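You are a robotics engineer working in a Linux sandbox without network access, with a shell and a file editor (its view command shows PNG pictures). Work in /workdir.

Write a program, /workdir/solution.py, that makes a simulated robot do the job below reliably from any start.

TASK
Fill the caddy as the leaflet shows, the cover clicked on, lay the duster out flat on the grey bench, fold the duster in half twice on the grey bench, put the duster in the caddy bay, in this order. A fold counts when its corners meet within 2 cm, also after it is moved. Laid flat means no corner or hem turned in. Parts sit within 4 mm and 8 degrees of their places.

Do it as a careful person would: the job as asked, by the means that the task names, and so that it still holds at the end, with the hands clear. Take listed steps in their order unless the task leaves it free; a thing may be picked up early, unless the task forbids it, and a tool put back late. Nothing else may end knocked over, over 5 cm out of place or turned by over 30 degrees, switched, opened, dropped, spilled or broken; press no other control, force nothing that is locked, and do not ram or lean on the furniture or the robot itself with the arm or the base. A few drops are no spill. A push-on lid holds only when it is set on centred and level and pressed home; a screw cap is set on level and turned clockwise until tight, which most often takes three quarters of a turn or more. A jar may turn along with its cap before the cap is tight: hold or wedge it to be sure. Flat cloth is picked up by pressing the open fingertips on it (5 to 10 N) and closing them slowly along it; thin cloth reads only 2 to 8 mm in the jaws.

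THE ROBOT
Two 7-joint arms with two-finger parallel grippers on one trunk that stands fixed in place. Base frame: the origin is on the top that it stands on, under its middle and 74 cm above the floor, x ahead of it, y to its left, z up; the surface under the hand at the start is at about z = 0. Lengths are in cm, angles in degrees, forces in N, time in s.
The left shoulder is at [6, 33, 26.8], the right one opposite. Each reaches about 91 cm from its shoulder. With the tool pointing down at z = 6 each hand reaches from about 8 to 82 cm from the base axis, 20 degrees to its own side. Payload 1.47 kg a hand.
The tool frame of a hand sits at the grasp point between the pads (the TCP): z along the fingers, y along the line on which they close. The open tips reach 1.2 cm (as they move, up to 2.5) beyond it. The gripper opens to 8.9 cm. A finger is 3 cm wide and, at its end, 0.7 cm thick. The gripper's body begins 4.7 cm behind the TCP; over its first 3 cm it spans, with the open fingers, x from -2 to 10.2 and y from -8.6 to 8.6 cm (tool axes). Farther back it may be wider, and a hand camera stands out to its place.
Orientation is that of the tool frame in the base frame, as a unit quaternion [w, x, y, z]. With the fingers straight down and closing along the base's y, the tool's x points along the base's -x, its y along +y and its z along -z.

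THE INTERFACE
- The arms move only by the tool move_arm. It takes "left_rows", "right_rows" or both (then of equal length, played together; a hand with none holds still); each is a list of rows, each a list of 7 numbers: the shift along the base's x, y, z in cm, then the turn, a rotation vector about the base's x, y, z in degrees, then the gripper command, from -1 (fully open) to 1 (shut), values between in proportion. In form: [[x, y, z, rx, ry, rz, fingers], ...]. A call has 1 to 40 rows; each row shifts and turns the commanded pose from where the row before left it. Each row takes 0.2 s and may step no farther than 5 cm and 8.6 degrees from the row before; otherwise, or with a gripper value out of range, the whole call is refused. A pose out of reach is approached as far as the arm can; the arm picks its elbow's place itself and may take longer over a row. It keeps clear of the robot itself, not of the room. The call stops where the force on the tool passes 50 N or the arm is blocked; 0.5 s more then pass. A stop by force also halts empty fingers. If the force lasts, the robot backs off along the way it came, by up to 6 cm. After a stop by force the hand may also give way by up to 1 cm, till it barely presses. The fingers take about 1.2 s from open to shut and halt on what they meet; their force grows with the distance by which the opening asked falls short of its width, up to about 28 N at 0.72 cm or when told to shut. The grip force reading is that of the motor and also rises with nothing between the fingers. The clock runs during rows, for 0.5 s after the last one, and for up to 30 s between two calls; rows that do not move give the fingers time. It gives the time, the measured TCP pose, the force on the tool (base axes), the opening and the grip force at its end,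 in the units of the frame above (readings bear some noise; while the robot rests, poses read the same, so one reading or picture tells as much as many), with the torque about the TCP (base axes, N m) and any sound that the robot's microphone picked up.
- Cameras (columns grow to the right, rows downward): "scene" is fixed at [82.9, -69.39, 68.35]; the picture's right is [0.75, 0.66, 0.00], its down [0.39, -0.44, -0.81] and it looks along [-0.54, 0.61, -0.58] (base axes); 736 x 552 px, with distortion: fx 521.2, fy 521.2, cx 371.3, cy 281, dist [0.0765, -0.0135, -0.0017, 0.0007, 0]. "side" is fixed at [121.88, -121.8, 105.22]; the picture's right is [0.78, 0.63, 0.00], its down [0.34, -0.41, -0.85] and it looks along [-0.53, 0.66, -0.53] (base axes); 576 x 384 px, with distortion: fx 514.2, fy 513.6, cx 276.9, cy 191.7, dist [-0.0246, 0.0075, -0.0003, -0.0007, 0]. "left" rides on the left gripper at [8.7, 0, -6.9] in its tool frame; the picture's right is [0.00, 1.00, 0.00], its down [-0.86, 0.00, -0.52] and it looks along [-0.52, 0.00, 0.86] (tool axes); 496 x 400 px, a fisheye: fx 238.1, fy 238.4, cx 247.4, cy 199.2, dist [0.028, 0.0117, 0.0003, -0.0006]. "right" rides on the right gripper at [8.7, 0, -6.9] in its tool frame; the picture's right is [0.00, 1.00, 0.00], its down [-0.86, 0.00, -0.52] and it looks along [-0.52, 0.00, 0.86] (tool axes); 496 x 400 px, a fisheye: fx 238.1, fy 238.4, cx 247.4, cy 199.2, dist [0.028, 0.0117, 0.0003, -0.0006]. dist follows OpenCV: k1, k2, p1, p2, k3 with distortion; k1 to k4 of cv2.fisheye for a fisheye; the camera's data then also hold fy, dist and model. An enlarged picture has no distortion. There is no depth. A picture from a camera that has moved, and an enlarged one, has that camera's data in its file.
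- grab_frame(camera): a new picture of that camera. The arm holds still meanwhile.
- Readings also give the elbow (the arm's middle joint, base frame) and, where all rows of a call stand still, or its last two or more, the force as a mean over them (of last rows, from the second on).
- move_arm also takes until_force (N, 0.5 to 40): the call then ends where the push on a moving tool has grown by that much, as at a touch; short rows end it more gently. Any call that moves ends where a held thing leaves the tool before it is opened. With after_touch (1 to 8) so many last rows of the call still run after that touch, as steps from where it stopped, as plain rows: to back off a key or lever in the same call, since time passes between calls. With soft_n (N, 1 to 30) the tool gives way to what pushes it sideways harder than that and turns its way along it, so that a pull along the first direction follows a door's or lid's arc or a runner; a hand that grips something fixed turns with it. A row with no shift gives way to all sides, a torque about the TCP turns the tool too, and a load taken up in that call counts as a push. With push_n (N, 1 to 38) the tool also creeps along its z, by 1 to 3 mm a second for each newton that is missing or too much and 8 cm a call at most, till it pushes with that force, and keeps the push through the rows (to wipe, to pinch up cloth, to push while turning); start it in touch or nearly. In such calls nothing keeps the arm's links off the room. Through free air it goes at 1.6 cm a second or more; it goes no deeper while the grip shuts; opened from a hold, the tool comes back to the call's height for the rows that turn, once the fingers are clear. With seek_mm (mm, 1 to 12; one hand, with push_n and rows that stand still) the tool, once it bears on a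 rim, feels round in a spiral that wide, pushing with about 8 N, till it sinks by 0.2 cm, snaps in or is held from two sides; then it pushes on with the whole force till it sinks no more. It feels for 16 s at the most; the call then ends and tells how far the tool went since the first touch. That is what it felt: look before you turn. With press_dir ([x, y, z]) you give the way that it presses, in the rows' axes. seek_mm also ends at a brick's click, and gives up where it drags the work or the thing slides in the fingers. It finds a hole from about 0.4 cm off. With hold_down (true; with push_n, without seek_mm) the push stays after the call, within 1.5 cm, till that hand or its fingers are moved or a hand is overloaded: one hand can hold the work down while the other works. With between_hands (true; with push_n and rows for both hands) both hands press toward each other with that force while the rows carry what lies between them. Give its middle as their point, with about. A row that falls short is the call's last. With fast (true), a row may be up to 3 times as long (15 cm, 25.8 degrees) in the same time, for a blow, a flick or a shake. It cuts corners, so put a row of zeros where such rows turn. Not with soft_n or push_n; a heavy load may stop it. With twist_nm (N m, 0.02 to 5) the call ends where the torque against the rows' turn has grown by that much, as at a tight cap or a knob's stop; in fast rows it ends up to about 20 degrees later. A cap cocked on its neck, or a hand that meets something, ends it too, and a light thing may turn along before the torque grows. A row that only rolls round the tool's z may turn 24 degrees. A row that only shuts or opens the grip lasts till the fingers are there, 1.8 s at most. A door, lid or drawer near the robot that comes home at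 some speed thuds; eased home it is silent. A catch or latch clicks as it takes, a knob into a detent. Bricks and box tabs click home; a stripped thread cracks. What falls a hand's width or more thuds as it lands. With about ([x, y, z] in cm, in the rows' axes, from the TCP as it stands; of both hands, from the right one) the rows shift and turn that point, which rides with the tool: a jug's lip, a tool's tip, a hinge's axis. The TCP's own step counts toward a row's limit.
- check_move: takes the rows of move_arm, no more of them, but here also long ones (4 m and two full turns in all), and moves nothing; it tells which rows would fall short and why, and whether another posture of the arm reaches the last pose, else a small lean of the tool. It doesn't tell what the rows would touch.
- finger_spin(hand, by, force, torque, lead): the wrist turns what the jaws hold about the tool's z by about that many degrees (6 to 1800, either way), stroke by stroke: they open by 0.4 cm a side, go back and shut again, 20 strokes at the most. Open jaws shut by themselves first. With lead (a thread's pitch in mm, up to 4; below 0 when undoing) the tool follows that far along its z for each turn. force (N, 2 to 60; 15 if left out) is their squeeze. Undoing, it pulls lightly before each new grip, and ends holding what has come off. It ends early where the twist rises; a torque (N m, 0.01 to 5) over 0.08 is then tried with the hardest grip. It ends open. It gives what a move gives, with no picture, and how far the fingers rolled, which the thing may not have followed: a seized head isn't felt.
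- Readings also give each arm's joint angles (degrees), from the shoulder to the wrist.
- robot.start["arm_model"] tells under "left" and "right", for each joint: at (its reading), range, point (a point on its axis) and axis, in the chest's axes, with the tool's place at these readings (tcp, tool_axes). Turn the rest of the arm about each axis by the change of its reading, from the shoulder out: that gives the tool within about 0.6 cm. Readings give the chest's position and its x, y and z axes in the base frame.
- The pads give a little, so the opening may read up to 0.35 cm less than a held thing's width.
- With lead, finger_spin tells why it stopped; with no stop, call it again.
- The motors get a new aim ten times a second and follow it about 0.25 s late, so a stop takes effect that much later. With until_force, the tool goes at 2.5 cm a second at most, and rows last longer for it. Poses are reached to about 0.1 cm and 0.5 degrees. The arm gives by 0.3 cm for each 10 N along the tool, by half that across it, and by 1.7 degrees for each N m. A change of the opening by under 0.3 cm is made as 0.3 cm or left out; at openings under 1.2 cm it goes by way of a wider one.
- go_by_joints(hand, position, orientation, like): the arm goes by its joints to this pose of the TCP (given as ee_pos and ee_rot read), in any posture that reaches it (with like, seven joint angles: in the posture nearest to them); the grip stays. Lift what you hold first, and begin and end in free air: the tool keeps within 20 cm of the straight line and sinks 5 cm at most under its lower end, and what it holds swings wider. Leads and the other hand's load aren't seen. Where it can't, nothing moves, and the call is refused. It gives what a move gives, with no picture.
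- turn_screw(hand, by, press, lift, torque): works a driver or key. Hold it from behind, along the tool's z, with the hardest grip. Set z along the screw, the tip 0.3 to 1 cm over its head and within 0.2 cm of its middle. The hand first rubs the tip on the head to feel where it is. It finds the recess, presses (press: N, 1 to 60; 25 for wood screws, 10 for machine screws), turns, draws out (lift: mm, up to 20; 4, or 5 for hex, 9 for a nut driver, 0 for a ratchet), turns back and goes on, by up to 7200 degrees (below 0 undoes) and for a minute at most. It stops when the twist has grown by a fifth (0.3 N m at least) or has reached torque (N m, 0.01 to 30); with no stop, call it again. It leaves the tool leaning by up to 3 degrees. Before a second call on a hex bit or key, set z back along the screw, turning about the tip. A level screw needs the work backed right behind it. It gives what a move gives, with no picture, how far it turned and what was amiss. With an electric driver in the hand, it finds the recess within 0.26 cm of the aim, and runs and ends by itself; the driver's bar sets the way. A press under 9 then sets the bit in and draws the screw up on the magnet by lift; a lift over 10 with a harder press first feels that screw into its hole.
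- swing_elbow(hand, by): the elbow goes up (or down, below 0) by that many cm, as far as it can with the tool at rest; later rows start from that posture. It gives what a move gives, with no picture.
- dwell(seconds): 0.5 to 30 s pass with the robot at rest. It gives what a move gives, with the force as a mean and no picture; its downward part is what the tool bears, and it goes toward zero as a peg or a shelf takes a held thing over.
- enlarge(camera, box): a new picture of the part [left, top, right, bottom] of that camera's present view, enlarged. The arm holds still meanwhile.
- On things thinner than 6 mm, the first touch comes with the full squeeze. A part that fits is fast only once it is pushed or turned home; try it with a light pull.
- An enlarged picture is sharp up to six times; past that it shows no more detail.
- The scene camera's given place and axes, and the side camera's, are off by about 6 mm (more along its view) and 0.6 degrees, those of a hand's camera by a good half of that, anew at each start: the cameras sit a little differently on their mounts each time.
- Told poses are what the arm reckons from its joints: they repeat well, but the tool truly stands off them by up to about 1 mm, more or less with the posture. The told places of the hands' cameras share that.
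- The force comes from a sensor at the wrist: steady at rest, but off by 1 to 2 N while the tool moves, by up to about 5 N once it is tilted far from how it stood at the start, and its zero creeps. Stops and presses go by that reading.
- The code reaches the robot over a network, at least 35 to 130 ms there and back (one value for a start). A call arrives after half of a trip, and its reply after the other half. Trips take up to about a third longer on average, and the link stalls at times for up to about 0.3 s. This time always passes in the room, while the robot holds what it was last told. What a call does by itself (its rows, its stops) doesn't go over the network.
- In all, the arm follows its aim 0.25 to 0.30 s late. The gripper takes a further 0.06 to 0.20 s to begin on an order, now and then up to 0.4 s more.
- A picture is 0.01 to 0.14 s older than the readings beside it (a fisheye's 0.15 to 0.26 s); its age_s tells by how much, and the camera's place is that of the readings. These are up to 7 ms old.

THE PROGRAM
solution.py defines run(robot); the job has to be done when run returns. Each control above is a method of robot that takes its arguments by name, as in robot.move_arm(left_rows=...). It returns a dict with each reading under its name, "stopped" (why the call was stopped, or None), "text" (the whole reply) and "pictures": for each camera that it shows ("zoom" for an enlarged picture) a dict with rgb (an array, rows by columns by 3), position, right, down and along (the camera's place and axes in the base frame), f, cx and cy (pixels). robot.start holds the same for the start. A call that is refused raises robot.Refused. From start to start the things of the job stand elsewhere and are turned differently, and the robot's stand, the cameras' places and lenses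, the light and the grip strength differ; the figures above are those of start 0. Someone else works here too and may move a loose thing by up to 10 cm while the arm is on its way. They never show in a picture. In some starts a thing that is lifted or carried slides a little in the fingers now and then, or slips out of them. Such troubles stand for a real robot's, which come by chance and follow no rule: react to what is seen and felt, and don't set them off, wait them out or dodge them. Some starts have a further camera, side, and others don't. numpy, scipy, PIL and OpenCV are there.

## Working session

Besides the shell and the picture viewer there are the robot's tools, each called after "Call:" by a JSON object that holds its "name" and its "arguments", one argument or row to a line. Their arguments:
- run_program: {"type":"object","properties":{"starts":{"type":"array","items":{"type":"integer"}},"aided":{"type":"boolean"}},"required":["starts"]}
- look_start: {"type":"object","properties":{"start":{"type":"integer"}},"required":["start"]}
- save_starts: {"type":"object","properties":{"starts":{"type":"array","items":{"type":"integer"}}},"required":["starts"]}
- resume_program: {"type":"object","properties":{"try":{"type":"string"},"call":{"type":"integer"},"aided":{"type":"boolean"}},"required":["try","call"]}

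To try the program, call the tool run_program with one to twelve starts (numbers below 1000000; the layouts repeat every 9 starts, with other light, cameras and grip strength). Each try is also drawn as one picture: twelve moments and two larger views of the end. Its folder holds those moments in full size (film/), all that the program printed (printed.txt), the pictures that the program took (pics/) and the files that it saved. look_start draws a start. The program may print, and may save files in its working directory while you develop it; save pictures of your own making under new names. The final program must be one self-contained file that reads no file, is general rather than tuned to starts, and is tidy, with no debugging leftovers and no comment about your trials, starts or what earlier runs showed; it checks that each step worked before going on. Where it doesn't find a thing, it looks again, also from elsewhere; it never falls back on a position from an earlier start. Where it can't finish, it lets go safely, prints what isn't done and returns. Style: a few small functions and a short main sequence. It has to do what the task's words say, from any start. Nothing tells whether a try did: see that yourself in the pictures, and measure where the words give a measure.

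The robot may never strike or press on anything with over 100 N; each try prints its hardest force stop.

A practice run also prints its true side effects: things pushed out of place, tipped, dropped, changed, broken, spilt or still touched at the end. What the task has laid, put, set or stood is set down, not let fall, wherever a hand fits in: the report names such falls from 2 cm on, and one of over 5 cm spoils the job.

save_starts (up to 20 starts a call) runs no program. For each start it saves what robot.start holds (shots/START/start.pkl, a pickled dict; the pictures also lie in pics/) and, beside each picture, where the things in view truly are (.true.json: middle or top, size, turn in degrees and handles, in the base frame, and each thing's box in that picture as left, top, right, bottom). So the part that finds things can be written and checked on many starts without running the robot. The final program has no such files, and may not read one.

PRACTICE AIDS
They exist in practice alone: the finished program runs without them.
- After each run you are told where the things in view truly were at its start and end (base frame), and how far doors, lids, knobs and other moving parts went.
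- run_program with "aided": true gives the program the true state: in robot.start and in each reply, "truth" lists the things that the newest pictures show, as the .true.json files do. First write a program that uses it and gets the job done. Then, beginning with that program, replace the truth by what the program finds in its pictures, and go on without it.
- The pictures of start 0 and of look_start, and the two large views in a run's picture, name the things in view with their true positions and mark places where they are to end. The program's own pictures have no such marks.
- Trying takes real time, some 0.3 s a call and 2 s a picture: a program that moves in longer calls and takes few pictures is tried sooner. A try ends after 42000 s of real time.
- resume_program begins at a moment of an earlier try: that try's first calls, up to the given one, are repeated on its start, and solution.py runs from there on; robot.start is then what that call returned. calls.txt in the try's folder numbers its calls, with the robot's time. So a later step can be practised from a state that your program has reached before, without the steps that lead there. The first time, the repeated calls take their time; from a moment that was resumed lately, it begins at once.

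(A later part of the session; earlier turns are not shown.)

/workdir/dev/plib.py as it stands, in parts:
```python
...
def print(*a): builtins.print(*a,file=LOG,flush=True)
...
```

```bash
cd /workdir && python3 dev/ev4.py '055_*' '057_*' '058_*'; python3 - <<'E'
import json,glob
f=sorted(glob.glob('/workdir/shots/0/**/*.true.json',recursive=True))[0]
d=json.load(open(f))
for t in (d if isinstance(d,list) else d.get('things',d)):
    if 'duster' in str(t)[:40]: print(t)
E
```

```text
055_start100 F1 L 1.1 1.9 R -0.7 1.1 top 2.8
   F2 -0.6, 1.1,0.9| -0.0, 0.6,1.3| -0.6, 0.5,2.1| max 1.2 0.84 tilt 0
   CA -0.8, 0.9,1.5| -0.1, 0.3,2.0| -0.7, 0.1,2.7| max 1.2 2.16 open 0.26 top 4.7
   CA -0.8, 0.8,1.5| -0.3, 0.2,2.2| -0.6,-0.0,2.8| max 1.1 2.08 open 0.25 top 4.6
055_start101 F1 L -0.1 1.5 R -0.5 0.4 top 2.9
   F2 -0.6, 0.5,1.0| -0.1, 0.0,1.5| -0.1,-0.1,2.3| max 0.8 1.18 tilt 0
   CA  0.2, 0.2,1.5|  1.3,-0.1,1.7|  3.2,-0.7,3.6| max 3.3 2.43 open 0.22 top 6.3
055_start102 F1 L -0.1 1.5 R -1.0 0.3 top 2.8
   F2 -0.9, 0.2,0.9| -0.0,-0.1,1.6| -1.0,-7.8,4.6| max 8.0 0.99 tilt 0
055_start102 F1 L -0.5 0.8 R -0.6 0.6 top 1.8
055_start103 F1 L 0.5 1.8 R -1.0 1.3 top 2.5
   F2 -0.9, 1.4,0.7| -0.5, 2.2,1.0| -0.6, 1.4,2.0| max 2.2 1.03 tilt 0
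   CA -1.0, 1.3,1.3|  0.1, 1.7,1.5|  0.1, 0.9,2.4| max 1.7 1.99 open 0.27 top 4.4
   CA -1.0, 1.3,1.3|  0.7, 1.5,1.5|  0.9, 0.6,2.5| max 2.0 2.04 open 0.27 top 4.1
055_start104 F1 L 0.2 1.8 R 1.2 0.1 top 2.5
   F2  1.2, 0.1,0.8|  0.7, 0.4,1.4|  1.5,-0.9,2.0| max 1.7 0.84 tilt 0
   CA  0.6, 0.6,1.5|  0.7, 0.4,2.1|  1.1,-1.0,2.8| max 1.6 2.04 open 0.26 top 4.7
   CA  0.6, 0.4,1.5|  0.9, 0.2,2.0|  1.9,-1.3,2.9| max 2.3 2.0 open 0.26 top 4.3
055_start93 F1 L -3.3 0.4 R -2.6 -0.3 top 3.0
   F2 -2.7,-0.4,0.8| -3.4,-0.5,3.0| -0.2,-1.3,3.5| max 3.4 0.92 tilt -12
   CA -1.9,-0.5,1.3| -2.8,-0.3,3.3| -0.0,-1.6,2.6| max 3.1 2.27 open 0.24 top 4.5
   CA -1.1,-0.8,1.3| -1.2,-0.8,3.7|  1.2,-2.2,2.2| max 2.8 2.16 open 0.22 top 5.3
055_start94 F1 L 0.9 1.2 R 0.7 0.4 top 2.4
   F2  0.6, 0.4,0.9|  0.6, 0.3,1.4| -0.1, 0.1,2.3| max 0.8 0.96 tilt 0
   CA  0.7, 0.6,1.5|  1.1, 0.1,2.2|  0.6,-0.1,2.8| max 1.1 2.05 open 0.25 top 4.7
   CA  1.4, 0.5,1.4|  1.9, 0.1,2.2|  1.6,-0.2,2.8| max 1.9 2.21 open 0.25 top 4.0
055_start95 F1 L -0.3 2.7 R -2.8 1.1 top 2.3
   F2 -2.7, 1.0,0.9| -1.4, 0.1,1.0| -0.3, 0.2,1.6| max 2.9 0.76 tilt 0
   CA -2.4, 0.0,1.4| -1.5,-1.3,1.4| -0.7,-0.8,1.6| max 2.4 2.12 open 0.27 top 4.2
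   CA -2.5, 0.1,1.7| -1.5,-1.2,1.5| -0.7,-0.9,1.7| max 2.5 2.08 open 0.25 top 5.3
055_start96 F1 L -0.0 1.5 R -0.5 0.5 top 2.7
   F2 -0.5, 0.4,1.3| -0.4,-0.5,1.8| -0.1,-0.6,2.4| max 1.1 1.01 tilt 0
   CA -0.6, 0.4,1.7| -0.2,-0.9,2.2|  0.7,-1.1,3.0| max 2.0 2.04 open 0.25 top 4.3
   CA  0.4,-0.1,1.3|  0.8,-1.3,1.3|  3.7,-2.1,1.4| max 4.2 2.16 open 0.21 top 5.9
055_start97 F1 L 1.4 1.9 R 0.6 0.4 top 2.5
   F2  0.5, 0.5,0.8|  0.6, 0.4,1.4| -0.3, 0.2,2.2| max 0.9 0.84 tilt 0
   CA  0.0, 0.8,1.6| -0.1, 0.5,2.4| -0.9, 0.1,2.8| max 1.1 1.96 open 0.25 top 4.6
   CA  0.3, 0.8,1.4|  0.4, 0.5,2.4| -0.2, 0.0,3.0| max 0.9 1.99 open 0.26 top 4.7
055_start99 F1 L -0.8 1.4 R -0.6 0.3 top 2.7
   F2 -0.6, 0.3,1.0| -1.1, 0.6,1.5| -0.1, 0.1,2.1| max 1.3 0.83 tilt 0
   CA  4.3, 0.9,1.0|  3.9, 0.9,2.2|  4.5, 0.4,2.1| max 4.5 2.08 open 0.22 top 5.8
057_start117  F1 L -0.1 1.0 R -0.1 0.8 top 2.3
   F2  0.1, 0.8,0.8| -0.1, 0.9,1.3|  0.1,-0.6,2.3| max 1.5 1.04 tilt 0
   CA B3 -1.1, 1.3,2.2| -0.9, 1.0,2.8| -0.7,-0.3,3.6| max 1.7 1.96 open 0.22 top 5.2
   CA B1 -1.2, 1.1,1.3| -0.7, 1.1,2.1|  0.0, 0.0,2.8| max 1.6 2.16 open 0.22 top 5.9
   CA B2  0.1, 0.9,1.4|  0.4, 0.7,2.1|  1.0,-0.5,2.9| max 1.6 2.41 open 0.22 top 5.9
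057_start118  F1 L 0.1 2.2 R -0.9 1.1 top 3.3
   F2 -0.7, 1.3,0.9|  0.1, 0.9,1.3| -1.2, 0.7,2.1| max 1.4 0.87 tilt 0
   CA B1 -0.2, 1.6,1.4|  0.3, 1.4,1.9| -1.1, 0.8,2.7| max 1.6 2.04 open 0.26 top 4.8
   CA B2 -0.3, 1.6,1.3|  0.1, 1.5,1.9| -1.4, 0.9,2.7| max 1.6 1.99 open 0.26 top 4.8
   CA B3 -0.2, 1.7,2.8|  0.2, 1.7,3.3| -1.0, 0.9,4.1| max 1.7 2.13 open 0.2 top 6.2
057_start120  F1 L -0.3 0.7 R -1.2 0.1 top 2.9
   F2 -0.5, 0.1,1.1| -0.3, 0.0,1.6|  0.1,-0.6,2.3| max 0.9 1.04 tilt -12
   CA B3  2.3, 0.4,1.0|  2.7, 0.1,1.4|  3.3,-1.3,2.2| max 3.5 2.4 open 0.21 top 5.8
   CA B1  3.0,-0.0,1.0|  3.4, 0.2,1.5|  4.1,-1.1,1.8| max 4.2 2.72 open 0.19 top 6.1
   CA B2  0.2, 3.8,2.1| -6.5,-0.1,2.0| -7.5,-1.2,5.7| max 9.2 2.4 open 0.26 top 7.3
057_start121  F1 L -0.6 1.0 R -0.0 0.7 top 2.5
   F2  0.1, 0.5,0.8| -0.2, 0.9,1.4|  0.0,-0.4,2.4| max 1.4 1.0 tilt 0
   CA B3 -0.5, 1.1,1.9| -0.2, 0.8,2.4|  0.4,-0.4,2.9| max 1.8 2.0 open 0.21 top 5.8
   CA B1  0.2, 0.4,1.8|  0.3, 0.4,2.4|  0.8,-0.8,3.2| max 1.3 2.32 open 0.21 top 5.6
   CA B2  0.1, 0.7,1.4|  0.7, 0.5,2.1|  1.2,-0.8,2.8| max 1.8 2.4 open 0.22 top 5.5
057_start122  F1 L -0.7 1.1 R 0.5 0.5 top 2.6
   F2  0.5, 0.5,0.8|  0.4, 0.6,1.4|  0.7,-0.8,2.0| max 1.4 0.9 tilt 0
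   CA B3  0.7, 1.2,1.1|  0.5, 1.4,1.7|  0.9, 0.3,2.4| max 1.5 2.03 open 0.22 top 5.2
   CA B1  0.3, 1.3,1.2|  0.5, 1.5,1.8|  0.8, 0.5,2.5| max 1.6 2.3 open 0.21 top 5.5
   CA B2  6.4, 2.6,0.9|  6.8, 2.8,1.4|  7.2, 1.7,2.0| max 7.4 2.42 open 0.2 top 6.1
057_start123  F1 L -3.4 1.0 R -0.0 0.2 top 3.3
   F2  0.2, 0.4,1.2| -0.8, 0.4,3.5|  0.0,-0.4,4.3| max 1.1 0.88 tilt 0
   CA B3  0.1, 0.7,1.4|  0.7, 0.3,2.2|  1.7,-0.2,3.4| max 1.8 2.12 open 0.22 top 5.9
   CA B1  0.2, 0.9,1.3|  0.2, 0.9,1.9|  1.1, 0.4,2.5| max 1.2 2.37 open 0.21 top 5.9
   CA B2  1.9, 0.5,1.3|  4.9, 0.6,1.0|  6.2,-0.4,1.4| max 6.2 2.6 open 0.18 top 7.2
057_start124  F1 L -0.6 1.4 R -1.5 0.7 top 2.4
   F2 -1.1, 0.9,0.8| -0.5, 0.8,1.3| -0.5, 0.2,2.0| max 1.4 0.87 tilt 0
   CA B3 -1.1, 0.9,1.4| -0.9, 0.9,2.0| -0.7, 0.2,2.7| max 1.4 2.32 open 0.23 top 6.0
   CA B1 -0.5, 0.0,2.5| -0.6, 0.6,3.2| -0.6,-0.0,3.7| max 0.8 2.41 open 0.22 top 5.6
   CA B2 -0.9, 0.9,1.4| -0.7, 1.1,2.1| -0.1, 0.5,2.8| max 1.3 2.6 open 0.21 top 5.5
057_start125  F1 L -3.5 0.8 R -3.3 0.7 top 3.3
   F2 -2.1, 0.6,0.7| -0.4, 0.4,1.1| -1.9,-7.6,6.1| max 8.2 1.04 tilt 0
   CA B3  0.4,-0.7,1.8|  1.1, 0.3,2.2|  0.8,-1.1,3.2| max 1.5 2.11 open 0.22 top 5.2
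   CA B1  0.7,-0.7,1.5|  1.1, 0.4,1.6|  1.5,-0.8,3.1| max 1.7 2.39 open 0.19 top 5.8
   CA B2 -1.1, 0.4,1.3| -1.1, 0.9,2.0| -0.4,-0.2,3.3| max 1.4 2.48 open 0.18 top 6.0
057_start126  F1 L -1.7 0.7 R 3.5 -0.5 top 2.7
057_start126  F1 L -2.6 0.8 R 1.8 -1.7 top 3.4
   F2  2.0,-1.8,1.0| -4.3, 0.6,4.6| -0.6,-7.5,5.7| max 8.9 1.03 tilt 0
057_start127  F1 L 0.8 1.2 R -0.1 1.4 top 2.6
   F2 -0.1, 1.4,0.7| -0.6, 1.5,1.3| -0.9, 0.5,2.2| max 1.6 0.83 tilt 0
   CA B1 -0.2, 1.6,1.2| -0.5, 1.4,1.8| -1.6, 1.0,2.7| max 1.9 2.08 open 0.27 top 3.5
   CA B2 -0.1, 1.5,1.3| -0.3, 1.3,1.9| -1.1, 0.8,2.7| max 1.5 2.08 open 0.27 top 3.5
   CA B3  0.5, 1.7,0.9|  0.3, 1.5,1.6| -0.7, 1.2,2.6| max 1.8 2.0 open 0.24 top 5.5
057_start128  F1 L -3.3 0.4 R -1.1 0.2 top 3.2
   F2 -0.8, 0.3,1.0| -4.6,-0.2,3.3| -1.2,-0.9,4.2| max 4.6 0.83 tilt -12
   CA B1 -0.9, 0.9,1.7| -3.8, 0.0,2.8| -1.2,-0.3,4.1| max 3.8 2.04 open 0.23 top 5.1
058_start129  F1 L 0.8 1.3 R -0.9 0.8 top 2.9
058_start130  F1 L 1.9 1.7 R 2.6 0.5 top 3.1
   F2  2.6, 0.6,0.3|  2.9, 0.6,0.8|  0.9,-0.8,2.2| max 3.0 0.85 tilt 0
   CA   3.2, 0.6,0.9|  3.4, 0.9,1.4|  0.7,-0.5,2.6| max 3.5 1.96 open 0.28 top 4.6
   CA   2.9, 1.3,0.9|  3.1, 1.5,1.4|  0.6,-0.4,2.6| max 3.4 1.93 open 0.24 top 5.9
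058_start131  F1 L -2.0 0.9 R 0.7 -0.3 top 3.7
   F2  0.9,-0.3,0.9| -0.1,-0.5,1.6| -0.9,-1.0,2.3| max 1.9 0.89 tilt 0
   CA   1.3,-1.0,1.5|  0.2,-0.9,2.1| -0.9,-1.3,2.6| max 2.2 2.21 open 0.2 top 6.5
   CA   2.6,-1.3,3.3|  1.6,-1.1,4.1| -0.2,-0.7,4.7| max 2.9 2.71 open 0.19 top 6.4
058_start132  F1 L -0.8 1.5 R 1.2 0.6 top 3.4
   F2  1.3, 0.6,0.6|  2.3, 0.6,0.9|  0.6,-0.7,2.5| max 2.4 0.84 tilt 0
   CA   0.9, 1.2,1.3|  2.7, 0.6,1.6|  1.0,-0.7,3.0| max 2.8 1.92 open 0.27 top 4.0
   CA   0.7, 1.2,1.4|  2.3, 0.6,1.8|  0.7,-1.1,3.0| max 2.4 2.11 open 0.27 top 3.9
058_start133  F1 L 1.3 1.2 R 1.2 0.0 top 3.2
   F2  1.6, 0.6,0.7|  1.1, 0.4,1.8| -0.4,-0.1,2.3| max 2.1 1.08 tilt 0
   CA   1.6, 0.6,1.5|  0.6, 0.4,2.2| -0.7,-0.5,3.0| max 2.5 2.21 open 0.23 top 5.3
   CA   1.9, 0.6,1.5|  0.7, 0.3,2.2| -0.8,-0.7,3.3| max 3.0 2.4 open 0.24 top 4.8
058_start134  F1 L -1.5 1.5 R 0.8 0.5 top 3.7
   F2  0.8, 0.7,0.7| -1.9, 1.8,1.3|  0.2,-1.2,1.7| max 3.7 0.89 tilt 0
   CA  -0.2, 1.2,1.4| -1.4, 1.3,2.0|  1.1,-1.2,2.0| max 3.5 2.21 open 0.22 top 5.9
   CA  -1.1, 0.9,1.4| -1.8, 1.0,2.3| -2.2,-0.7,3.3| max 2.3 2.21 open 0.23 top 4.6
058_start135  F1 L 0.9 0.6 R 1.9 0.1 top 1.8
   F2  2.1, 0.2,0.8|  1.3, 0.4,1.5|  0.1,-0.6,2.3| max 2.2 1.01 tilt 0
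   CA   2.0, 0.2,1.6|  1.0, 0.1,2.1| -0.3,-1.1,2.9| max 2.6 1.97 open 0.23 top 5.1
   CA   1.5, 0.4,1.7|  0.3, 0.3,2.1| -0.9,-0.9,2.8| max 2.8 2.28 open 0.22 top 5.8
058_start136  F1 L -1.1 1.6 R 0.5 0.5 top 3.3
   F2  0.9, 0.7,0.9|  1.3, 0.8,1.5| -0.1,-0.3,2.2| max 1.8 0.79 tilt 0
   CA   0.2, 1.5,1.8|  0.7, 1.5,2.3| -0.5, 0.3,3.1| max 1.7 2.16 open 0.21 top 6.0
   CA   0.4, 1.8,1.1|  0.9, 1.8,1.4| -0.3, 0.5,3.4| max 2.0 2.83 open 0.2 top 5.9
058_start137  F1 L -1.3 0.9 R 1.0 0.2 top 3.6
   F2  1.1, 0.3,0.8|  1.8,-0.3,1.3| -0.2,-0.2,2.4| max 2.0 0.87 tilt -12
   CA   1.3, 0.1,1.0|  1.7,-0.5,1.5|  0.7,-1.1,3.4| max 1.8 2.13 open 0.21 top 6.0
   CA   1.1, 0.0,1.1|  1.4,-0.0,2.2|  1.0,-1.1,3.9| max 1.5 2.39 open 0.2 top 6.2
058_start138  F1 L 2.0 0.7 R 1.9 -0.7 top 3.2
058_start138  F1 L 0.7 0.6 R 8.8 -0.7 top 2.2
   F2  8.8,-0.3,0.4|  9.1,-1.3,0.8|  7.2,-2.0,1.6| max 9.2 1.04 tilt -12
   CA   8.6, 0.5,1.1|  8.9,-0.3,1.6|  7.4,-1.7,2.3| max 8.9 2.48 open 0.25 top 4.6
058_start139  F1 L -3.0 0.9 R 1.2 0.4 top 3.7
   F2  1.3, 0.6,1.0| -0.3, 2.9,1.4|  0.0, 0.2,2.8| max 2.9 0.84 tilt 0
058_start139  F1 L 0.7 1.4 R 1.6 0.6 top 2.6
058_start140  F1 L -2.6 1.5 R 1.0 0.7 top 3.6
   F2  1.0, 1.0,0.7|  0.3,-0.7,3.1| -1.0,-7.2,5.8| max 8.4 0.97 tilt 0
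   CA  -0.1, 1.9,1.1| -0.1, 0.3,2.1| -1.3, 1.0,2.5| max 1.9 2.37 open 0.22 top 6.1
   CA  -0.9, 2.1,0.9| -0.6, 1.1,1.9| -2.4, 2.0,3.4| max 3.1 2.8 open 0.21 top 6.0
{'name': 'duster', 'centre': [27.4, 2.8, 2.0], 'corners': [[37.2, 7.1, 1.2], [26.1, 14.9, 0.6], [16.4, 1.2, 0.3], [23.9, -6.8, 0.7]], 'top_z': 6.4, 'own_corners': [[36.1, 7.5, 0.3], [35.7, -2.5, 0.4], [17.6, -3.1, 0.3], [26.1, 14.9, 0.6]], 'lies_open': 0.29, 'box': [56, -77, 258, 104]}
```

```bash
cd /workdir && cat src/c_sight.py | head -90; cat dev/h9.py; cat dev/sv.py
```

```text
# ---------------------------------------------------------------- pictures

# Hue, its spread and the least strength of each colour, after balancing on the grey bench.
COLOURS = {'red': (0, 11, .33), 'orange': (20, 8.5, .35), 'wood': (33, 7, .18), 'yellow': (46, 9, .3),
           'green': (148, 26, .04), 'teal': (179, 13, .23), 'blue': (203, 12, .27)}


class View:
    """A hand camera's picture. The fix is that camera's shift and turn on its mount."""

    def __init__(self, picture, hand, fix):
        self.picture, self.hand, self.fix = picture, hand, fix
        self.origin = np.array(picture['position'])
        self.axes = np.array([picture['right'], picture['down'], picture['along']])
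        rgb = cv2.GaussianBlur(picture['rgb'].astype(np.float32), (0, 0), .8) + 4
        grey = rgb[(rgb.min(2) > .7 * rgb.max(2)) & (rgb.max(2) > 40)]
        if len(grey):
            rgb /= np.median(grey / grey.mean(1, keepdims=True), axis=0)
        self.rgb, self.maps = rgb, {}

    def local(self, points):
        return ((points - self.origin) @ self.axes.T - self.fix[:3]) @ turn(self.fix[3:], 1)

    def project(self, points):
        ray, picture = self.local(points), self.picture
        scale = 1 / np.maximum(ray[..., 2], 1e-3)
        if picture.get('model') == 'fisheye':
            aside = np.hypot(ray[..., 0], ray[..., 1]) + 1e-9
            angle = np.arctan2(aside, ray[..., 2])
            scale = angle * np.polyval([*picture['dist'][::-1], 1], angle ** 2) / aside
        focus = picture['f'], picture.get('fy', picture['f'])
        return ray[..., :2] * scale[..., None] * focus + (picture['cx'], picture['cy'])

    def likeness(self, colour):
        """A picture that is higher by about 1 where it has this colour."""
        if colour not in self.maps:
            red, green, blue = np.moveaxis(self.rgb, 2, 0)
            if colour == 'white':
                self.maps[colour] = 3.5 * np.log(self.rgb.min(2)) - np.clip(11 * np.log(green / red), 0, 1)
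            elif colour == 'dark':
                self.maps[colour] = np.clip(1.6 * np.log(np.median(green) / self.rgb.max(2)) - .8, 0, 1)
            elif colour == 'felt':
                self.maps[colour] = -2.2 * np.log(self.rgb.max(2)) - 2 * self.likeness('red')
            else:
                hue, spread, strength = COLOURS[colour]
                tint = (red - (green + blue) / 2 + .866j * (green - blue)) / self.rgb.max(2) / np.exp(1j * np.radians(hue))
                self.maps[colour] = (np.clip(tint.real / strength - .5, 0, 1)
                                     * np.clip(2.5 - 2 * np.abs(np.angle(tint, deg=True)) / spread, 0, 1))
        return self.maps[colour]

    def read(self, colour, pixels):
        """The likeness at these pixels, NaN outside the picture."""
        return map_coordinates(self.likeness(colour), [pixels[..., 1], pixels[..., 0]], order=1, cval=np.nan)


class Piece:
    """A convex solid of one colour, in the frame of the thing that it belongs to."""

    def __init__(self, colour, points):
        self.colour, self.points, self.hull = colour, np.array(points), ConvexHull(points)
        self.middle = self.points.mean(0)

    def outline(self, eye):
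        """Evenly spaced points on the outline that the eye sees, and its outward normals."""
        front = self.hull.equations @ [*eye, 1] > 0
        facet, corner = np.nonzero(front[:, None] & ~front[self.hull.neighbors])
        start, end = (self.points[self.hull.simplices[facet, corner - k]] for k in (1, 2))
        normals = np.cross(end - start, start - eye)
        lengths = np.linalg.norm(normals, axis=1) / np.linalg.norm(start - eye, axis=1)
        normals = unit(normals * np.sign((normals * (start - self.middle)).sum(1, keepdims=True)))
        marks = np.r_[0, np.cumsum(lengths)]
        count = int(12 * np.sqrt(marks[-1]))
        share, edge = np.modf(np.interp((np.arange(count) + .5) * marks[-1] / count, marks, np.arange(len(marks))))
        edge = edge.astype(int)
        return start[edge] + share[:, None] * (end - start)[edge], normals[edge]

    def met(self, eye, points):
        """How far along the ray to each point it enters this piece (1 at the point, inf if never)."""
        near, far = self.hull.equations @ [*eye, 1], np.c_[points, np.ones(len(points))] @ self.hull.equations.T
        share = near / (near - far + 1e-12)
        enter, leave = np.where(near > far, share, -np.inf).max(1), np.where(near > far, np.inf, share).min(1)
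        return np.where(enter < leave, enter, np.inf)


def barrel(colour, *rings, x=0, y=0):
    return Piece(colour, [radius * heading(a) + (x, y, z) for radius, z in rings for a in range(0, 360, 15)])


def block(colour, length, width, low, high, x=0, y=0):
import os; os.makedirs('/tmp/w',exist_ok=True); os.chdir('/tmp/w')
exec(open('/workdir/dev/mock.py').read())
for f in ('spy','cspy','s11'): exec(open('/workdir/dev/%s.py'%f).read())
print=builtins.print
# montage of snaps: sv.py RUNGLOB TAGPREFIX CAMS [cols] [w] [slice]
import sys,glob,pickle,cv2,numpy as np
sys.path.insert(0,'/workdir'); from mont import mont
a=sys.argv; ims=[]; cols=int(a[4]) if len(a)>4 else 8; w=int(a[5]) if len(a)>5 else 200
for d in sum((sorted(glob.glob('/workdir/runs/'+g)) for g in a[1].split(',')),[]):
    try: S=pickle.load(open(d+'/snaps.pkl','rb'))
    except Exception: continue
    for cam in a[3]:
        import re
        L=[s for s in S if re.match(a[2],s[0]) and s[2][0]==cam]
        if len(a)>6: L=eval('L[%s]'%a[6]) if ':' in a[6] else [L[int(k)] for k in a[6].split(',') if int(k)<len(L)]
        for tag,n,c,j in L:
            im=cv2.imdecode(j,1); im=np.clip(im*(225/np.percentile(im,98)),0,255).astype(np.uint8); im=cv2.resize(im,(w,w),interpolation=cv2.INTER_AREA)
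            cv2.putText(im,'%s %s %s%d'%(d.split('start')[1],tag,cam,n),(2,12),0,.4,(0,255,0),1); ims.append(im)
mont(ims,cols=cols,w=w)
```

```bash
cd /workdir && cat > dev/sim.py <<'E'
# own rough cloth model (cm at the interface) for trying out strokes
import mujoco,numpy as np,cv2,time
from scipy.spatial.transform import Rotation as Ro
np.set_printoptions(precision=2,suppress=True,linewidth=200)
D=29.6/18
def tl(w): return np.sqrt(5.5**2-(w/2-.9)**2)-3
class Sim:
    def __init__(s,nx=19,ny=19,hands=2,young=3e4,thick=.002,mass=.04,mu_c=1.,mu_t=.6,dt=.002,extra='',sc='auto',esol='.006 1',csol='.008 1',mu_f=1.5):
        s.nx,s.ny,s.H=nx,ny,hands
        hs=''.join(f'''<body name="m{h}" mocap="true" pos="0 {h*.5} .5"/><body name="h{h}" pos="0 {h*.5} .5" gravcomp="1"><freejoint/><inertial pos="0 0 0" mass="1" diaginertia=".003 .003 .003"/>
        '''+''.join(f'''<body gravcomp="1"><joint name="f{h}{k}" type="slide" axis="{g} 0 0" range="0 .045" damping="60" armature=".3"/>
        <geom type="box" size=".0035 .015 .005" pos="{g*.0035} 0 .005" friction="{mu_f}" priority="1" solref="{csol}" contype="2" conaffinity="1" mass=".05"/>
        <geom type="box" size=".0065 .015 .016" pos="{g*.0065} 0 .026" friction="{mu_f}" priority="1" solref="{csol}" contype="2" conaffinity="1" mass=".05"/></body>''' for k,g in enumerate((1,-1)))+'</body>' for h in range(hands))
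        xml=f'''<mujoco><option timestep="{dt}" integrator="implicitfast" solver="CG" iterations="100" tolerance="1e-7" jacobian="sparse"/><size memory="200M"/>
        <worldbody><geom type="plane" size="2 2 .1" friction="{mu_t}" priority="1" solref="{csol}"/>{hs}{extra}
        <flexcomp name="c" type="grid" count="{nx} {ny} 1" spacing="{D/100} {D/100} {D/100}" pos="0 0 .0021" radius=".002" dim="2" mass="{mass*nx*ny/361}">
        <edge equality="true" solref="{esol}"/><elasticity young="{young}" poisson="0" thickness="{thick}" elastic2d="bend" damping="0.001"/>
        <contact selfcollide="{sc}" internal="false" friction="{mu_c}" solref="{csol}" condim="3"/></flexcomp></worldbody>
        <equality>{''.join(f'<weld body1="m{h}" body2="h{h}" solref=".01 1"/><joint joint1="f{h}0" joint2="f{h}1" solref=".005 1"/>' for h in range(hands))}</equality>
        <actuator>{''.join(f'<position joint="f{h}{k}" kp="8000" forcerange="-28 28"/>' for h in range(hands) for k in (0,1))}</actuator></mujoco>'''
        s.m=mujoco.MjModel.from_xml_string(xml); s.d=mujoco.MjData(s.m); mujoco.mj_forward(s.m,s.d)
        s.now=[np.array([0,50.*h,50,0,0,0]) for h in range(hands)]; s.film=[]
    def P(s): return s.d.flexvert_xpos.reshape(s.nx,s.ny,3)*100
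    def step(s,t): mujoco.mj_step(s.m,s.d,int(t/s.m.opt.timestep+.5))
if __name__=='__main__':
    for n in (3,19):
        S=Sim(19,n); t=time.time(); S.step(.5); print(n,time.time()-t,S.d.ncon,S.d.nefc,S.P()[...,2].min(),S.d.solver_niter[0])
E
python3 dev/sim.py
```

```text
3 0.06707453727722168 50 342 0.14063760743669063 0
19 0.44851040840148926 50 1222 -0.6780324877747385 0
```

```bash
cd /workdir && python3 dev/sv.py 057_start117,057_start123,057_start125,057_start128 f1 lr 8 200 && echo ok
```

```text
ok
```

View /tmp/m.png

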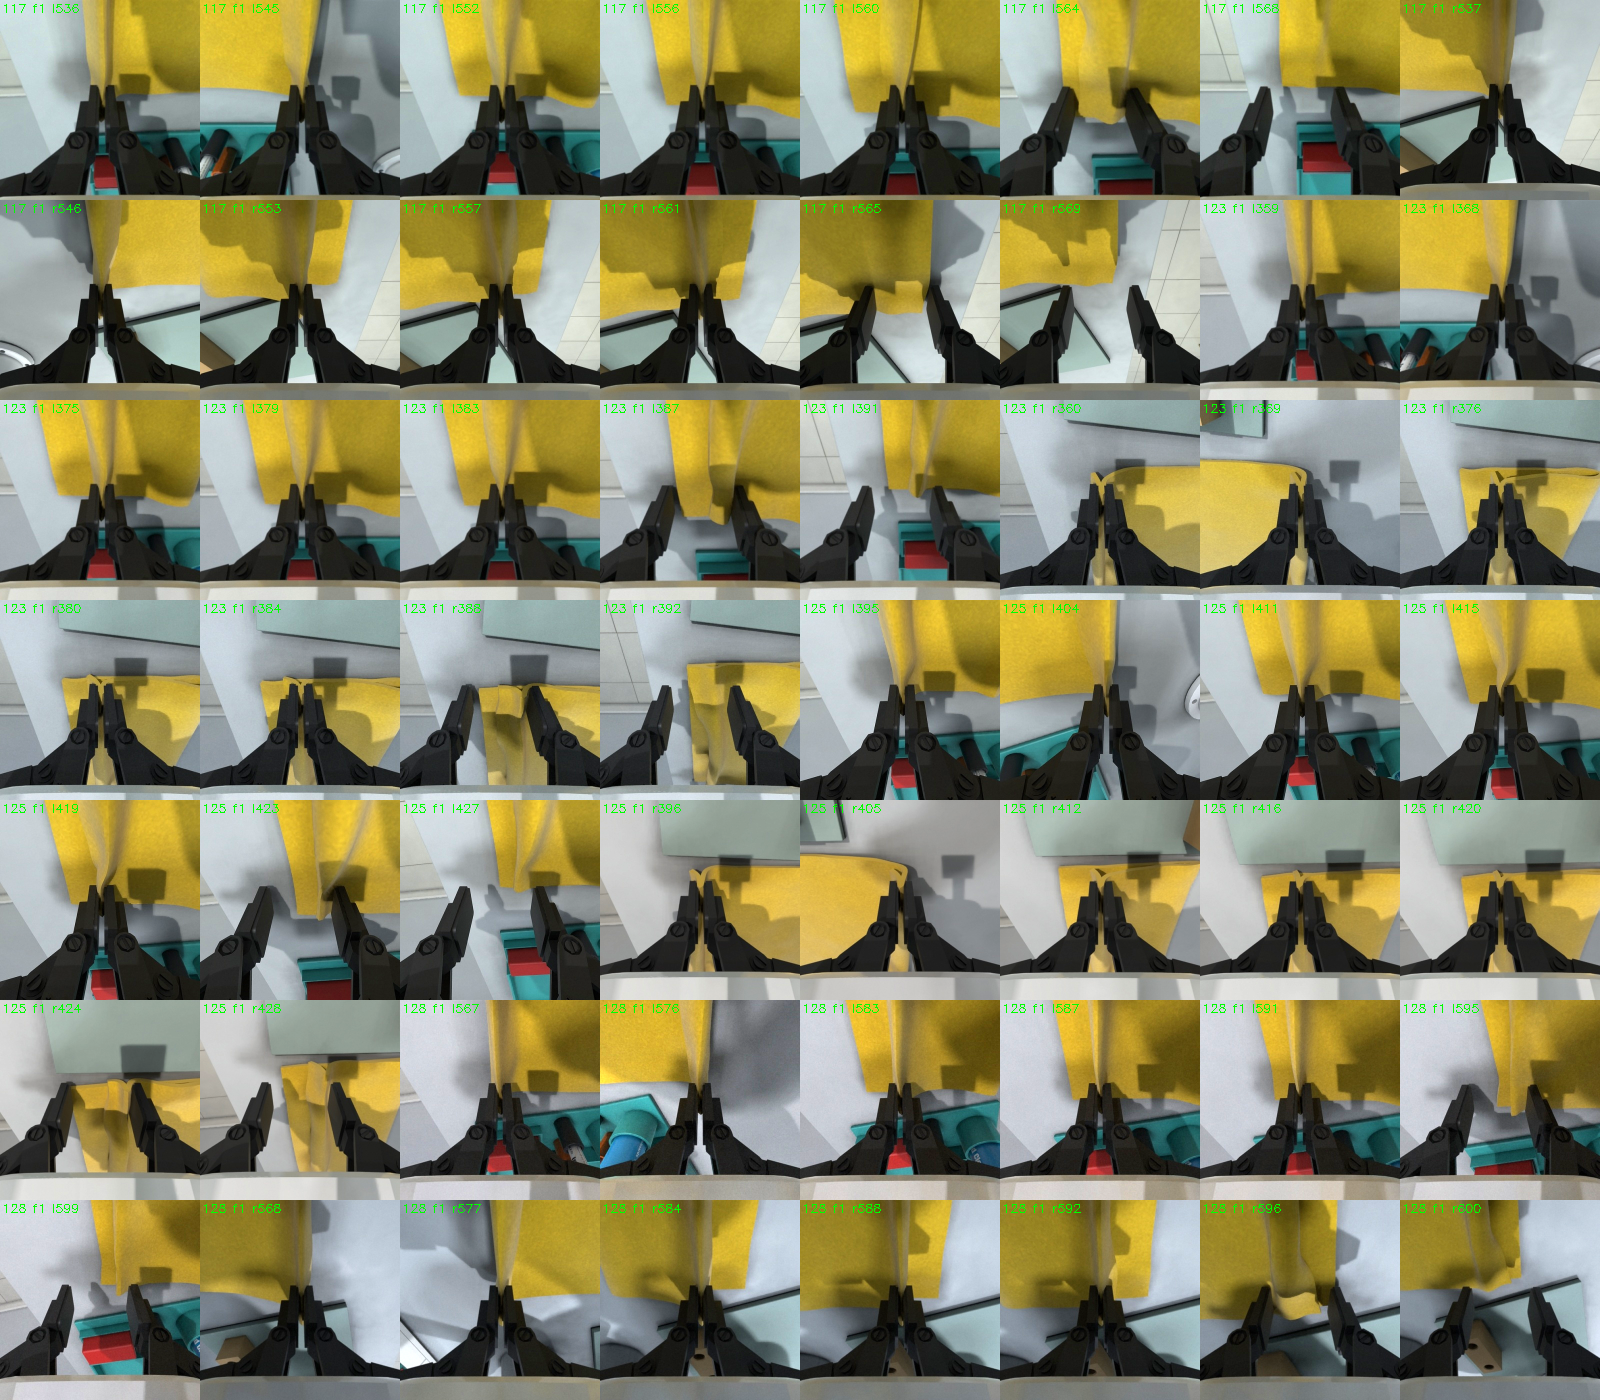

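```bash
cd /workdir && for r in 017 021; do echo == $r; d=$(ls -d runs/${r}_*|head -1); tail -32 $d/solution.py | cut -c1-220; grep -i -E "corner|own" $d/printed.txt | cut -c1-230 | head -14; done
```

```text
== 017
        size = np.linalg.norm(miss, axis=1)
        pull = np.linalg.solve(J.swapaxes(1, 2) @ J + 1e-3 * np.eye(6), miss[..., None])
        dq = (J @ pull)[..., 0]
        dq /= np.maximum(1, np.abs(dq).max(1, keepdims=True) / .5)
        return q + np.degrees(dq), 30 * size

    def upright(self, p, R):
        """The postures with the elbow straight up that reach these poses."""
        q = np.tile([0., 0, 0, 125, 0, 55, 0], (len(p), 1))
        out = p - 20 * R[:, :, 2] - self.shoulder
        q[:, 0] = np.degrees(np.arctan2(out[:, 1], out[:, 0])) * self.axes[0, 2]
        tool = self.forward(q)[1]
        roll = tool.swapaxes(1, 2) @ R
        q[:, 6] = np.degrees(np.arctan2(roll[:, 1, 0] - roll[:, 0, 1], roll[:, 0, 0] + roll[:, 1, 1]))
        q[:, 6] *= np.sign(self.axes[6] @ self.tool[:, 2])
        for _ in range(14):
            q, miss = self.step(q, p, R, np.array([1, 1, 0, 1, 1, 1, 1.]))
        q[:, 6] = (q[:, 6] + 180) % 360 - 180
        return q, miss

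    def slack(self, q):
        """How many degrees the nearest joint is from its end."""
        return np.minimum(q - self.range[:, 0], self.range[:, 1] - q).min(1)
def run(robot):
    r=Rig(robot)
    c=quiet(r)
    L=(c[0,:2]+c[3,:2])/2; Rr=(c[1,:2]+c[2,:2])/2; L[0]=Rr[0]=23.3
    r.move(right=[((14,-9,22),),((28,-14,22),)])
    gojoint(r,'left',(26,17,18),Z(90)); gojoint(r,'right',(26,-13,18),Z(-90))
    pinch3(r,{'left':(L,Z(90),0),'right':(Rr,Z(-90),0)},{'left':(0,0),'right':(0,0)},w=4.5,push=9)
    n=np.array([1.,0])
    c=hanglay(r,('left','right'),{'left':np.array([45,L[1]-.5]),'right':np.array([45,Rr[1]+.5])},n,roll=30)
== 021
        dq = (J @ pull)[..., 0]
        dq /= np.maximum(1, np.abs(dq).max(1, keepdims=True) / .5)
        return q + np.degrees(dq), 30 * size

    def upright(self, p, R):
        """The postures with the elbow straight up that reach these poses."""
        q = np.tile([0., 0, 0, 125, 0, 55, 0], (len(p), 1))
        out = p - 20 * R[:, :, 2] - self.shoulder
        q[:, 0] = np.degrees(np.arctan2(out[:, 1], out[:, 0])) * self.axes[0, 2]
        tool = self.forward(q)[1]
        roll = tool.swapaxes(1, 2) @ R
        q[:, 6] = np.degrees(np.arctan2(roll[:, 1, 0] - roll[:, 0, 1], roll[:, 0, 0] + roll[:, 1, 1]))
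        q[:, 6] *= np.sign(self.axes[6] @ self.tool[:, 2])
        for _ in range(14):
            q, miss = self.step(q, p, R, np.array([1, 1, 0, 1, 1, 1, 1.]))
        q[:, 6] = (q[:, 6] + 180) % 360 - 180
        return q, miss

    def slack(self, q):
        """How many degrees the nearest joint is from its end."""
        return np.minimum(q - self.range[:, 0], self.range[:, 1] - q).min(1)
def run(robot):
    r=Rig(robot)
    c=quiet(r)
    n=np.array([1.,0])
    c=hanglay(r,('left','right'),{'left':np.array([44,17.2]),'right':np.array([44,-11.])},n)
    r.move(left=(r.p('left')+[0,0,12],Z(90)),right=(r.p('right')+[0,0,12],Z(-90)))
    gojoint(r,'right',(30,-42,30),Z(-40)); gojoint(r,'left',(38,3.3,15),Z(0))
    m=c[:,:2].mean(0)+[7,0]
    pinch3(r,{'left':(m,Z(0),0)},{'left':(0,0)},w=5,push=10,h0=1.3)
    r.move(left=[((*m,18),),((34,3.3,19),Z(90))],step=2,turn=6)
    c=hanglay(r,('left',),{'left':np.array([44,3.3])},n,lift=0)
```

```bash
cd /workdir && for r in 017 021; do echo == $r; d=$(ls -d runs/${r}_*|head -1); grep -A16 "^def hanglay" $d/solution.py | cut -c1-250; cut -c1-200 $d/printed.txt | head -24; done
```

```text
== 017
def hanglay(r,hs,end,n,roll=30,top=19,run=20,zend=1.0,wopen=3):
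    # end: hand -> tip xy at the end; n: direction of travel
    R0={h:r.R(h) for h in hs}
    def pose(h,back,z,u):
        R=lean(n,roll*u)*R0[h]; return (np.r_[end[h]-n*back,z]-R.apply([0,0,2.45]),R)
    mid=np.mean([r.p(h) for h in hs],0); em=np.mean([end[h] for h in hs],0)
    r.move(**{h:[(r.p(h)+[0,0,4],),pose(h,run,top-2.5,0)] for h in hs},step=2,tag='hang')
    r.zoom((*(em-n*run),9),70);r.cloth()
    r.move(**{h:[pose(h,run-2,11.5,0),pose(h,3,zend+2,1),pose(h,0,zend,1)] for h in hs},step=1.5,tag='lay')
    r.zoom((*(em-n*7),2),70);r.cloth()
    r.move(**{h:(None,None,cmd(wopen)) for h in hs},n=1)
    r.move(**{h:[(r.p(h)+[*(n*3),6],),(r.p(h)+[*(n*3),15],R0[h])] for h in hs},step=2)
    r.zoom((*(em-n*7),1),70);c=r.cloth();rep(c); return c
def gojoint(r,h,p,R):
    a=Arm(r.r.start['arm_model'][h],np.array([0,0,26.8]))
    q,m=a.upright(np.array([p],float),R.as_matrix()[None])
    r.now=r.r.go_by_joints(hand=h,position=[float(x) for x in p],orientation=[float(x) for x in np.roll(R.as_quat(),1)],like=[float(x) for x in q[0]])
--
def hanglay(r,hs,end,n,roll=30,path=((24,15.5),(12,11.5),(3,3.5),(0,1)),wopen=3,cam='scene'):
    # end: hand -> tip xy at the end; n: direction of travel
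    R0={h:r.R(h) for h in hs}
    def pose(h,back,z):
        R=lean(n,roll*np.clip(1-back/path[0][0],0,1))*R0[h]; return (np.r_[end[h]-n*back,z]-R.apply([0,0,2.45]),R)
    em=np.mean([end[h] for h in hs],0)
    r.move(**{h:[(r.p(h)+[0,0,4],),pose(h,path[0][0],path[0][1]+1)] for h in hs},step=2,tag='hang')
    r.zoom((*(em-n*path[0][0]),9),70,cam);r.cloth()
    r.move(**{h:[pose(h,*w) for w in path] for h in hs},step=1.5,tag='lay')
    r.zoom((*(em-n*7),2),70,cam);r.cloth()
    r.move(**{h:(None,None,cmd(wopen)) for h in hs},n=1)
    r.move(**{h:[(r.p(h)+[*(n*3),6],),(r.p(h)+[*(n*3),15],R0[h])] for h in hs},step=2)
    r.zoom((*(em-n*7),1),70,cam);c=r.cloth();rep(c); return c
class Arm:
    """Kinematics of one arm, for many postures at once."""

    def __init__(self, model, chest):
   cloth [[8.7, 17.3, 0.4], [9.0, -11.3, 0.3], [38.1, -11.5, 0.3], [38.0, 18.1, 0.7]] 0.99 1.2
[ t=62 real=2] r [ 27.92 -13.91  22.02] F[0.0, -0.1, -0.2] w5.04 g0.1 
  gj left [ 39. -42.   0. 160.  -0.  62. -51.] [0.] [38.6, -42.3, 0.0, 160.5, 0.0, 61.8, -51.6] 64
  gj right [ 45. -35.   0. 156.   0.  59. -45.] [0.] [45.1, -35.1, 0.1, 156.3, -0.1, 58.9, -44.7] 67
[above t=69 real=8] l [23.26 17.66  3.21] F[0.0, -0.2, 0.1] w4.49 g0.0 r [ 23.34 -11.41   3.15] F[0.3, -0.1, 0.0] w4.52 g0.1 
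[pinch t=76 real=34] l [23.42 17.61  2.78] F[-1.3, -0.3, 8.6] w0.4 g28.6 r [ 23.52 -11.21   2.81] F[-1.8, 0.2, 9.6] w0.4 g27.8 
[hang t=78 real=43] l [20.79 17.3  18.59] F[0.1, -0.3, -0.3] w0.4 g28.7 r [ 20.81 -11.1   18.51] F[0.1, 0.3, -0.2] w0.4 g28.1 
   cloth [[20.5, 17.8, 2.9], [20.3, -11.4, 2.6], [22.3, -11.4, 2.5], [22.2, 18.1, 2.9]] 0.1 17.5
[lay t=84 real=69] l [46.25 17.21  3.22] F[-0.2, 0.1, 1.0] w0.4 g28.0 r [ 46.17 -11.01   3.14] F[0.0, 0.4, 0.7] w0.4 g27.8 
   cloth [[31.7, 18.0, 1.2], [31.4, -11.5, 0.8], [32.1, -11.5, 0.3], [32.5, 18.3, 0.3]] 0.51 2.3
[ t=86 real=73] l [46.17 17.22  3.18] F[-0.8, 0.0, 1.4] w3.0 g0.1 r [ 46.18 -11.01   3.14] F[-0.2, 0.2, 2.3] w3.0 g0.1 
[ t=89 real=76] l [49.33 17.25 18.11] F[0.1, -0.1, 0.0] w3.0 g0.1 r [ 49.24 -11.07  18.12] F[0.2, 0.2, -0.1] w3.0 g0.1 
   cloth [[31.6, 18.0, 1.1], [31.4, -11.5, 0.8], [32.1, -11.5, 0.3], [32.5, 18.3, 0.3]] 0.51 3.1
   d [29.5, 0.9, 29.8, 1.2, 29.5, 29.8]
== 021
def hanglay(r,hs,end,n,roll=30,top=19,run=20,zend=1.0,wopen=3):
    # end: hand -> tip xy at the end; n: direction of travel
    R0={h:r.R(h) for h in hs}
    def pose(h,back,z,u):
        R=lean(n,roll*u)*R0[h]; return (np.r_[end[h]-n*back,z]-R.apply([0,0,2.45]),R)
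    mid=np.mean([r.p(h) for h in hs],0); em=np.mean([end[h] for h in hs],0)
    r.move(**{h:[(r.p(h)+[0,0,4],),pose(h,run,top-2.5,0)] for h in hs},step=2,tag='hang')
    r.zoom((*(em-n*run),9),70);r.cloth()
    r.move(**{h:[pose(h,run-2,11.5,0),pose(h,3,zend+2,1),pose(h,0,zend,1)] for h in hs},step=1.5,tag='lay')
    r.zoom((*(em-n*7),2),70);r.cloth()
    r.move(**{h:(None,None,cmd(wopen)) for h in hs},n=1)
    r.move(**{h:[(r.p(h)+[*(n*3),6],),(r.p(h)+[*(n*3),15],R0[h])] for h in hs},step=2)
    r.zoom((*(em-n*7),1),70);c=r.cloth();rep(c); return c
def gojoint(r,h,p,R):
    a=Arm(r.r.start['arm_model'][h],np.array([0,0,26.8]))
    q,m=a.upright(np.array([p],float),R.as_matrix()[None])
    r.now=r.r.go_by_joints(hand=h,position=[float(x) for x in p],orientation=[float(x) for x in np.roll(R.as_quat(),1)],like=[float(x) for x in q[0]])
--
def hanglay(r,hs,end,n,roll=30,path=((24,15.5),(12,11.5),(3,3.5),(0,1)),wopen=3,cam='scene'):
    # end: hand -> tip xy at the end; n: direction of travel
    R0={h:r.R(h) for h in hs}
    def pose(h,back,z):
        R=lean(n,roll*np.clip(1-back/path[0][0],0,1))*R0[h]; return (np.r_[end[h]-n*back,z]-R.apply([0,0,2.45]),R)
    em=np.mean([end[h] for h in hs],0)
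    r.move(**{h:[(r.p(h)+[0,0,4],),pose(h,path[0][0],path[0][1]+1)] for h in hs},step=2,tag='hang')
    r.zoom((*(em-n*path[0][0]),9),70,cam);r.cloth()
    r.move(**{h:[pose(h,*w) for w in path] for h in hs},step=1.5,tag='lay')
    r.zoom((*(em-n*7),2),70,cam);r.cloth()
    r.move(**{h:(None,None,cmd(wopen)) for h in hs},n=1)
    r.move(**{h:[(r.p(h)+[*(n*3),6],),(r.p(h)+[*(n*3),15],R0[h])] for h in hs},step=2)
    r.zoom((*(em-n*7),1),70,cam);c=r.cloth();rep(c); return c
def tipx(w): return 1.2+np.sqrt(5.5**2-(w/2-.9)**2)-4.2
def lowpose(xy,z,R,w):
    # pose with the lower fingertip's outer corner at xy,z
    s=-np.sign(R.as_matrix()[2,1]); return (np.r_[xy,z]-R.apply([0,s*(w/2+.7),tipx(w)]),R,cmd(w))
def hanglay(r,hs,end,n,roll=50,path=((22,15.5,.3),(11,11.5,1),(3,3.8,1),(0,1.3,1)),wopen=2.6,cam='scene',R0=None,lift=4):
    R0=R0 or {h:r.R(h) for h in hs}
    def pose(h,back,z,u):
        R=lean(n,roll*u)*R0[h]; return (np.r_[end[h]-n*back,z]-R.apply([0,0,2.45]),R)
    em=np.mean([end[h] for h in hs],0)
    r.move(**{h:[(r.p(h)+[0,0,lift],),pose(h,path[0][0],path[0][1]+1,path[0][2])] for h in hs},step=2,turn=5,tag='hang')
    r.zoom((*(em-n*path[0][0]),9),60,cam);r.cloth()
    r.move(**{h:[pose(h,*w) for w in path] for h in hs},step=1.5,turn=5,tag='lay')
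    r.zoom((*(em-n*7),2),50,cam);r.cloth()
    up=np.r_[-n*np.cos(np.radians(roll)),np.sin(np.radians(roll))]
    r.move(**{h:(r.p(h)+up*(wopen-.6)/2,None,cmd(wopen)) for h in hs},n=3)
    r.move(**{h:[(r.p(h)+[*(n*3.5),.5],),(r.p(h)+[*(n*5),8],)] for h in hs},step=1.5)
    r.zoom((*(em-n*7),1),50,cam);c=r.cloth();rep(c); return c
class Arm:
    """Kinematics of one arm, for many postures at once."""

    def __init__(self, model, chest):
   cloth [[10.4, 17.8, 0.5], [10.4, -11.6, 0.3], [36.6, -11.6, 0.3], [36.5, 18.2, 0.7]] 0.9 1.8
[hang t=80 real=23] l [22.46 17.37 18.52] F[0.0, -0.2, -0.4] w0.4 g28.1 r [ 22.42 -11.29  18.33] F[0.2, 0.2, -0.1] w0.4 g27.3 
   cloth [[21.4, 17.9, 2.8], [20.6, -11.4, 2.6], [23.1, -11.4, 2.4], [22.9, 18.1, 2.7]] 0.1 17.5
[lay t=85 real=49] l [45.92 17.28  2.95] F[-0.2, 0.0, 0.2] w0.4 g27.9 r [ 45.87 -11.     2.97] F[-0.1, 0.2, 0.0] w0.4 g27.6 
   cloth [[30.6, 18.0, 1.2], [30.4, -11.5, 0.8], [31.1, -11.6, 0.3], [31.5, 18.3, 0.3]] 0.51 2.2
[ t=87 real=55] l [45.27 17.22  3.74] F[0.0, -0.1, -0.2] w2.6 g0.0 r [ 45.24 -10.94   3.76] F[0.1, 0.3, -0.3] w2.6 g0.1 
[ t=89 real=59] l [50.3  17.19 11.8 ] F[-0.2, -0.1, -0.3] w2.6 g0.1 r [ 50.24 -10.99  11.74] F[0.2, 0.2, -0.3] w2.6 g0.1 
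   cloth [[30.6, 18.0, 1.1], [30.4, -11.5, 0.8], [31.1, -11.6, 0.3], [31.5, 18.3, 0.3]] 0.51 3.1
   d [29.5, 0.9, 29.9, 1.2, 29.6, 29.8]
[ t=91 real=61] l [50.31 17.19 23.72] F[0.1, -0.1, 0.3] w2.6 g0.1 r [ 50.17 -10.97  23.7 ] F[0.1, 0.5, 0.1] w2.6 g0.1 
  gj right [ -21.  -45.    0.  142.    0.   83. -161.] [0.] [-17.3, -44.8, -2.2, 142.2, -1.6, 82.7, -158.7] 94
  gj left [  43.   -0.    0.  131.   -0.   49. -137.] [0.] [50.1, -0.3, -7.1, 131.0, -0.3, 49.5, -136.7] 96
[above t=98 real=66] l [37.94  3.35  3.6 ] F[0.2, -0.4, 0.2] w4.97 g0.0 
[pinch t=104 real=104] l [38.16  3.16  3.21] F[0.7, -1.4, 8.8] w0.96 g27.7 
[ t=109 real=134] l [33.82  3.57 18.43] F[0.0, -0.1, -0.6] w0.81 g23.7 
[hang t=111 real=145] l [22.65  3.27 18.85] F[0.1, -0.1, -0.4] w0.75 g22.7 
   cloth [[17.2, -4.4, 4.9], [23.8, -2.8, 2.5], [22.9, -2.7, 2.0], [20.9, -3.4, 2.2]] 0.1 18.0
[lay t=116 real=171] l [45.89  3.35  2.93] F[-0.7, 0.1, 1.7] w0.72 g21.8 
   cloth [[32.3, -6.1, 1.9], [31.8, -3.5, 0.3], [29.8, -3.1, 0.4], [29.7, -3.8, 0.9]] 0.28 3.7
[ t=117 real=177] l [45.31  3.39  3.7 ] F[0.1, 0.0, -0.2] w2.56 g0.1 
[ t=120 real=182] l [50.3   3.35 11.63] F[0.0, -0.2, -0.4] w2.56 g0.0 
   cloth [[32.2, -6.1, 1.9], [31.7, -3.5, 0.3], [29.8, -3.1, 0.3], [29.6, -3.8, 0.9]] 0.29 3.5
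   d [3.1, 1.9, 0.9, 3.6, 4.2, 2.2]
```

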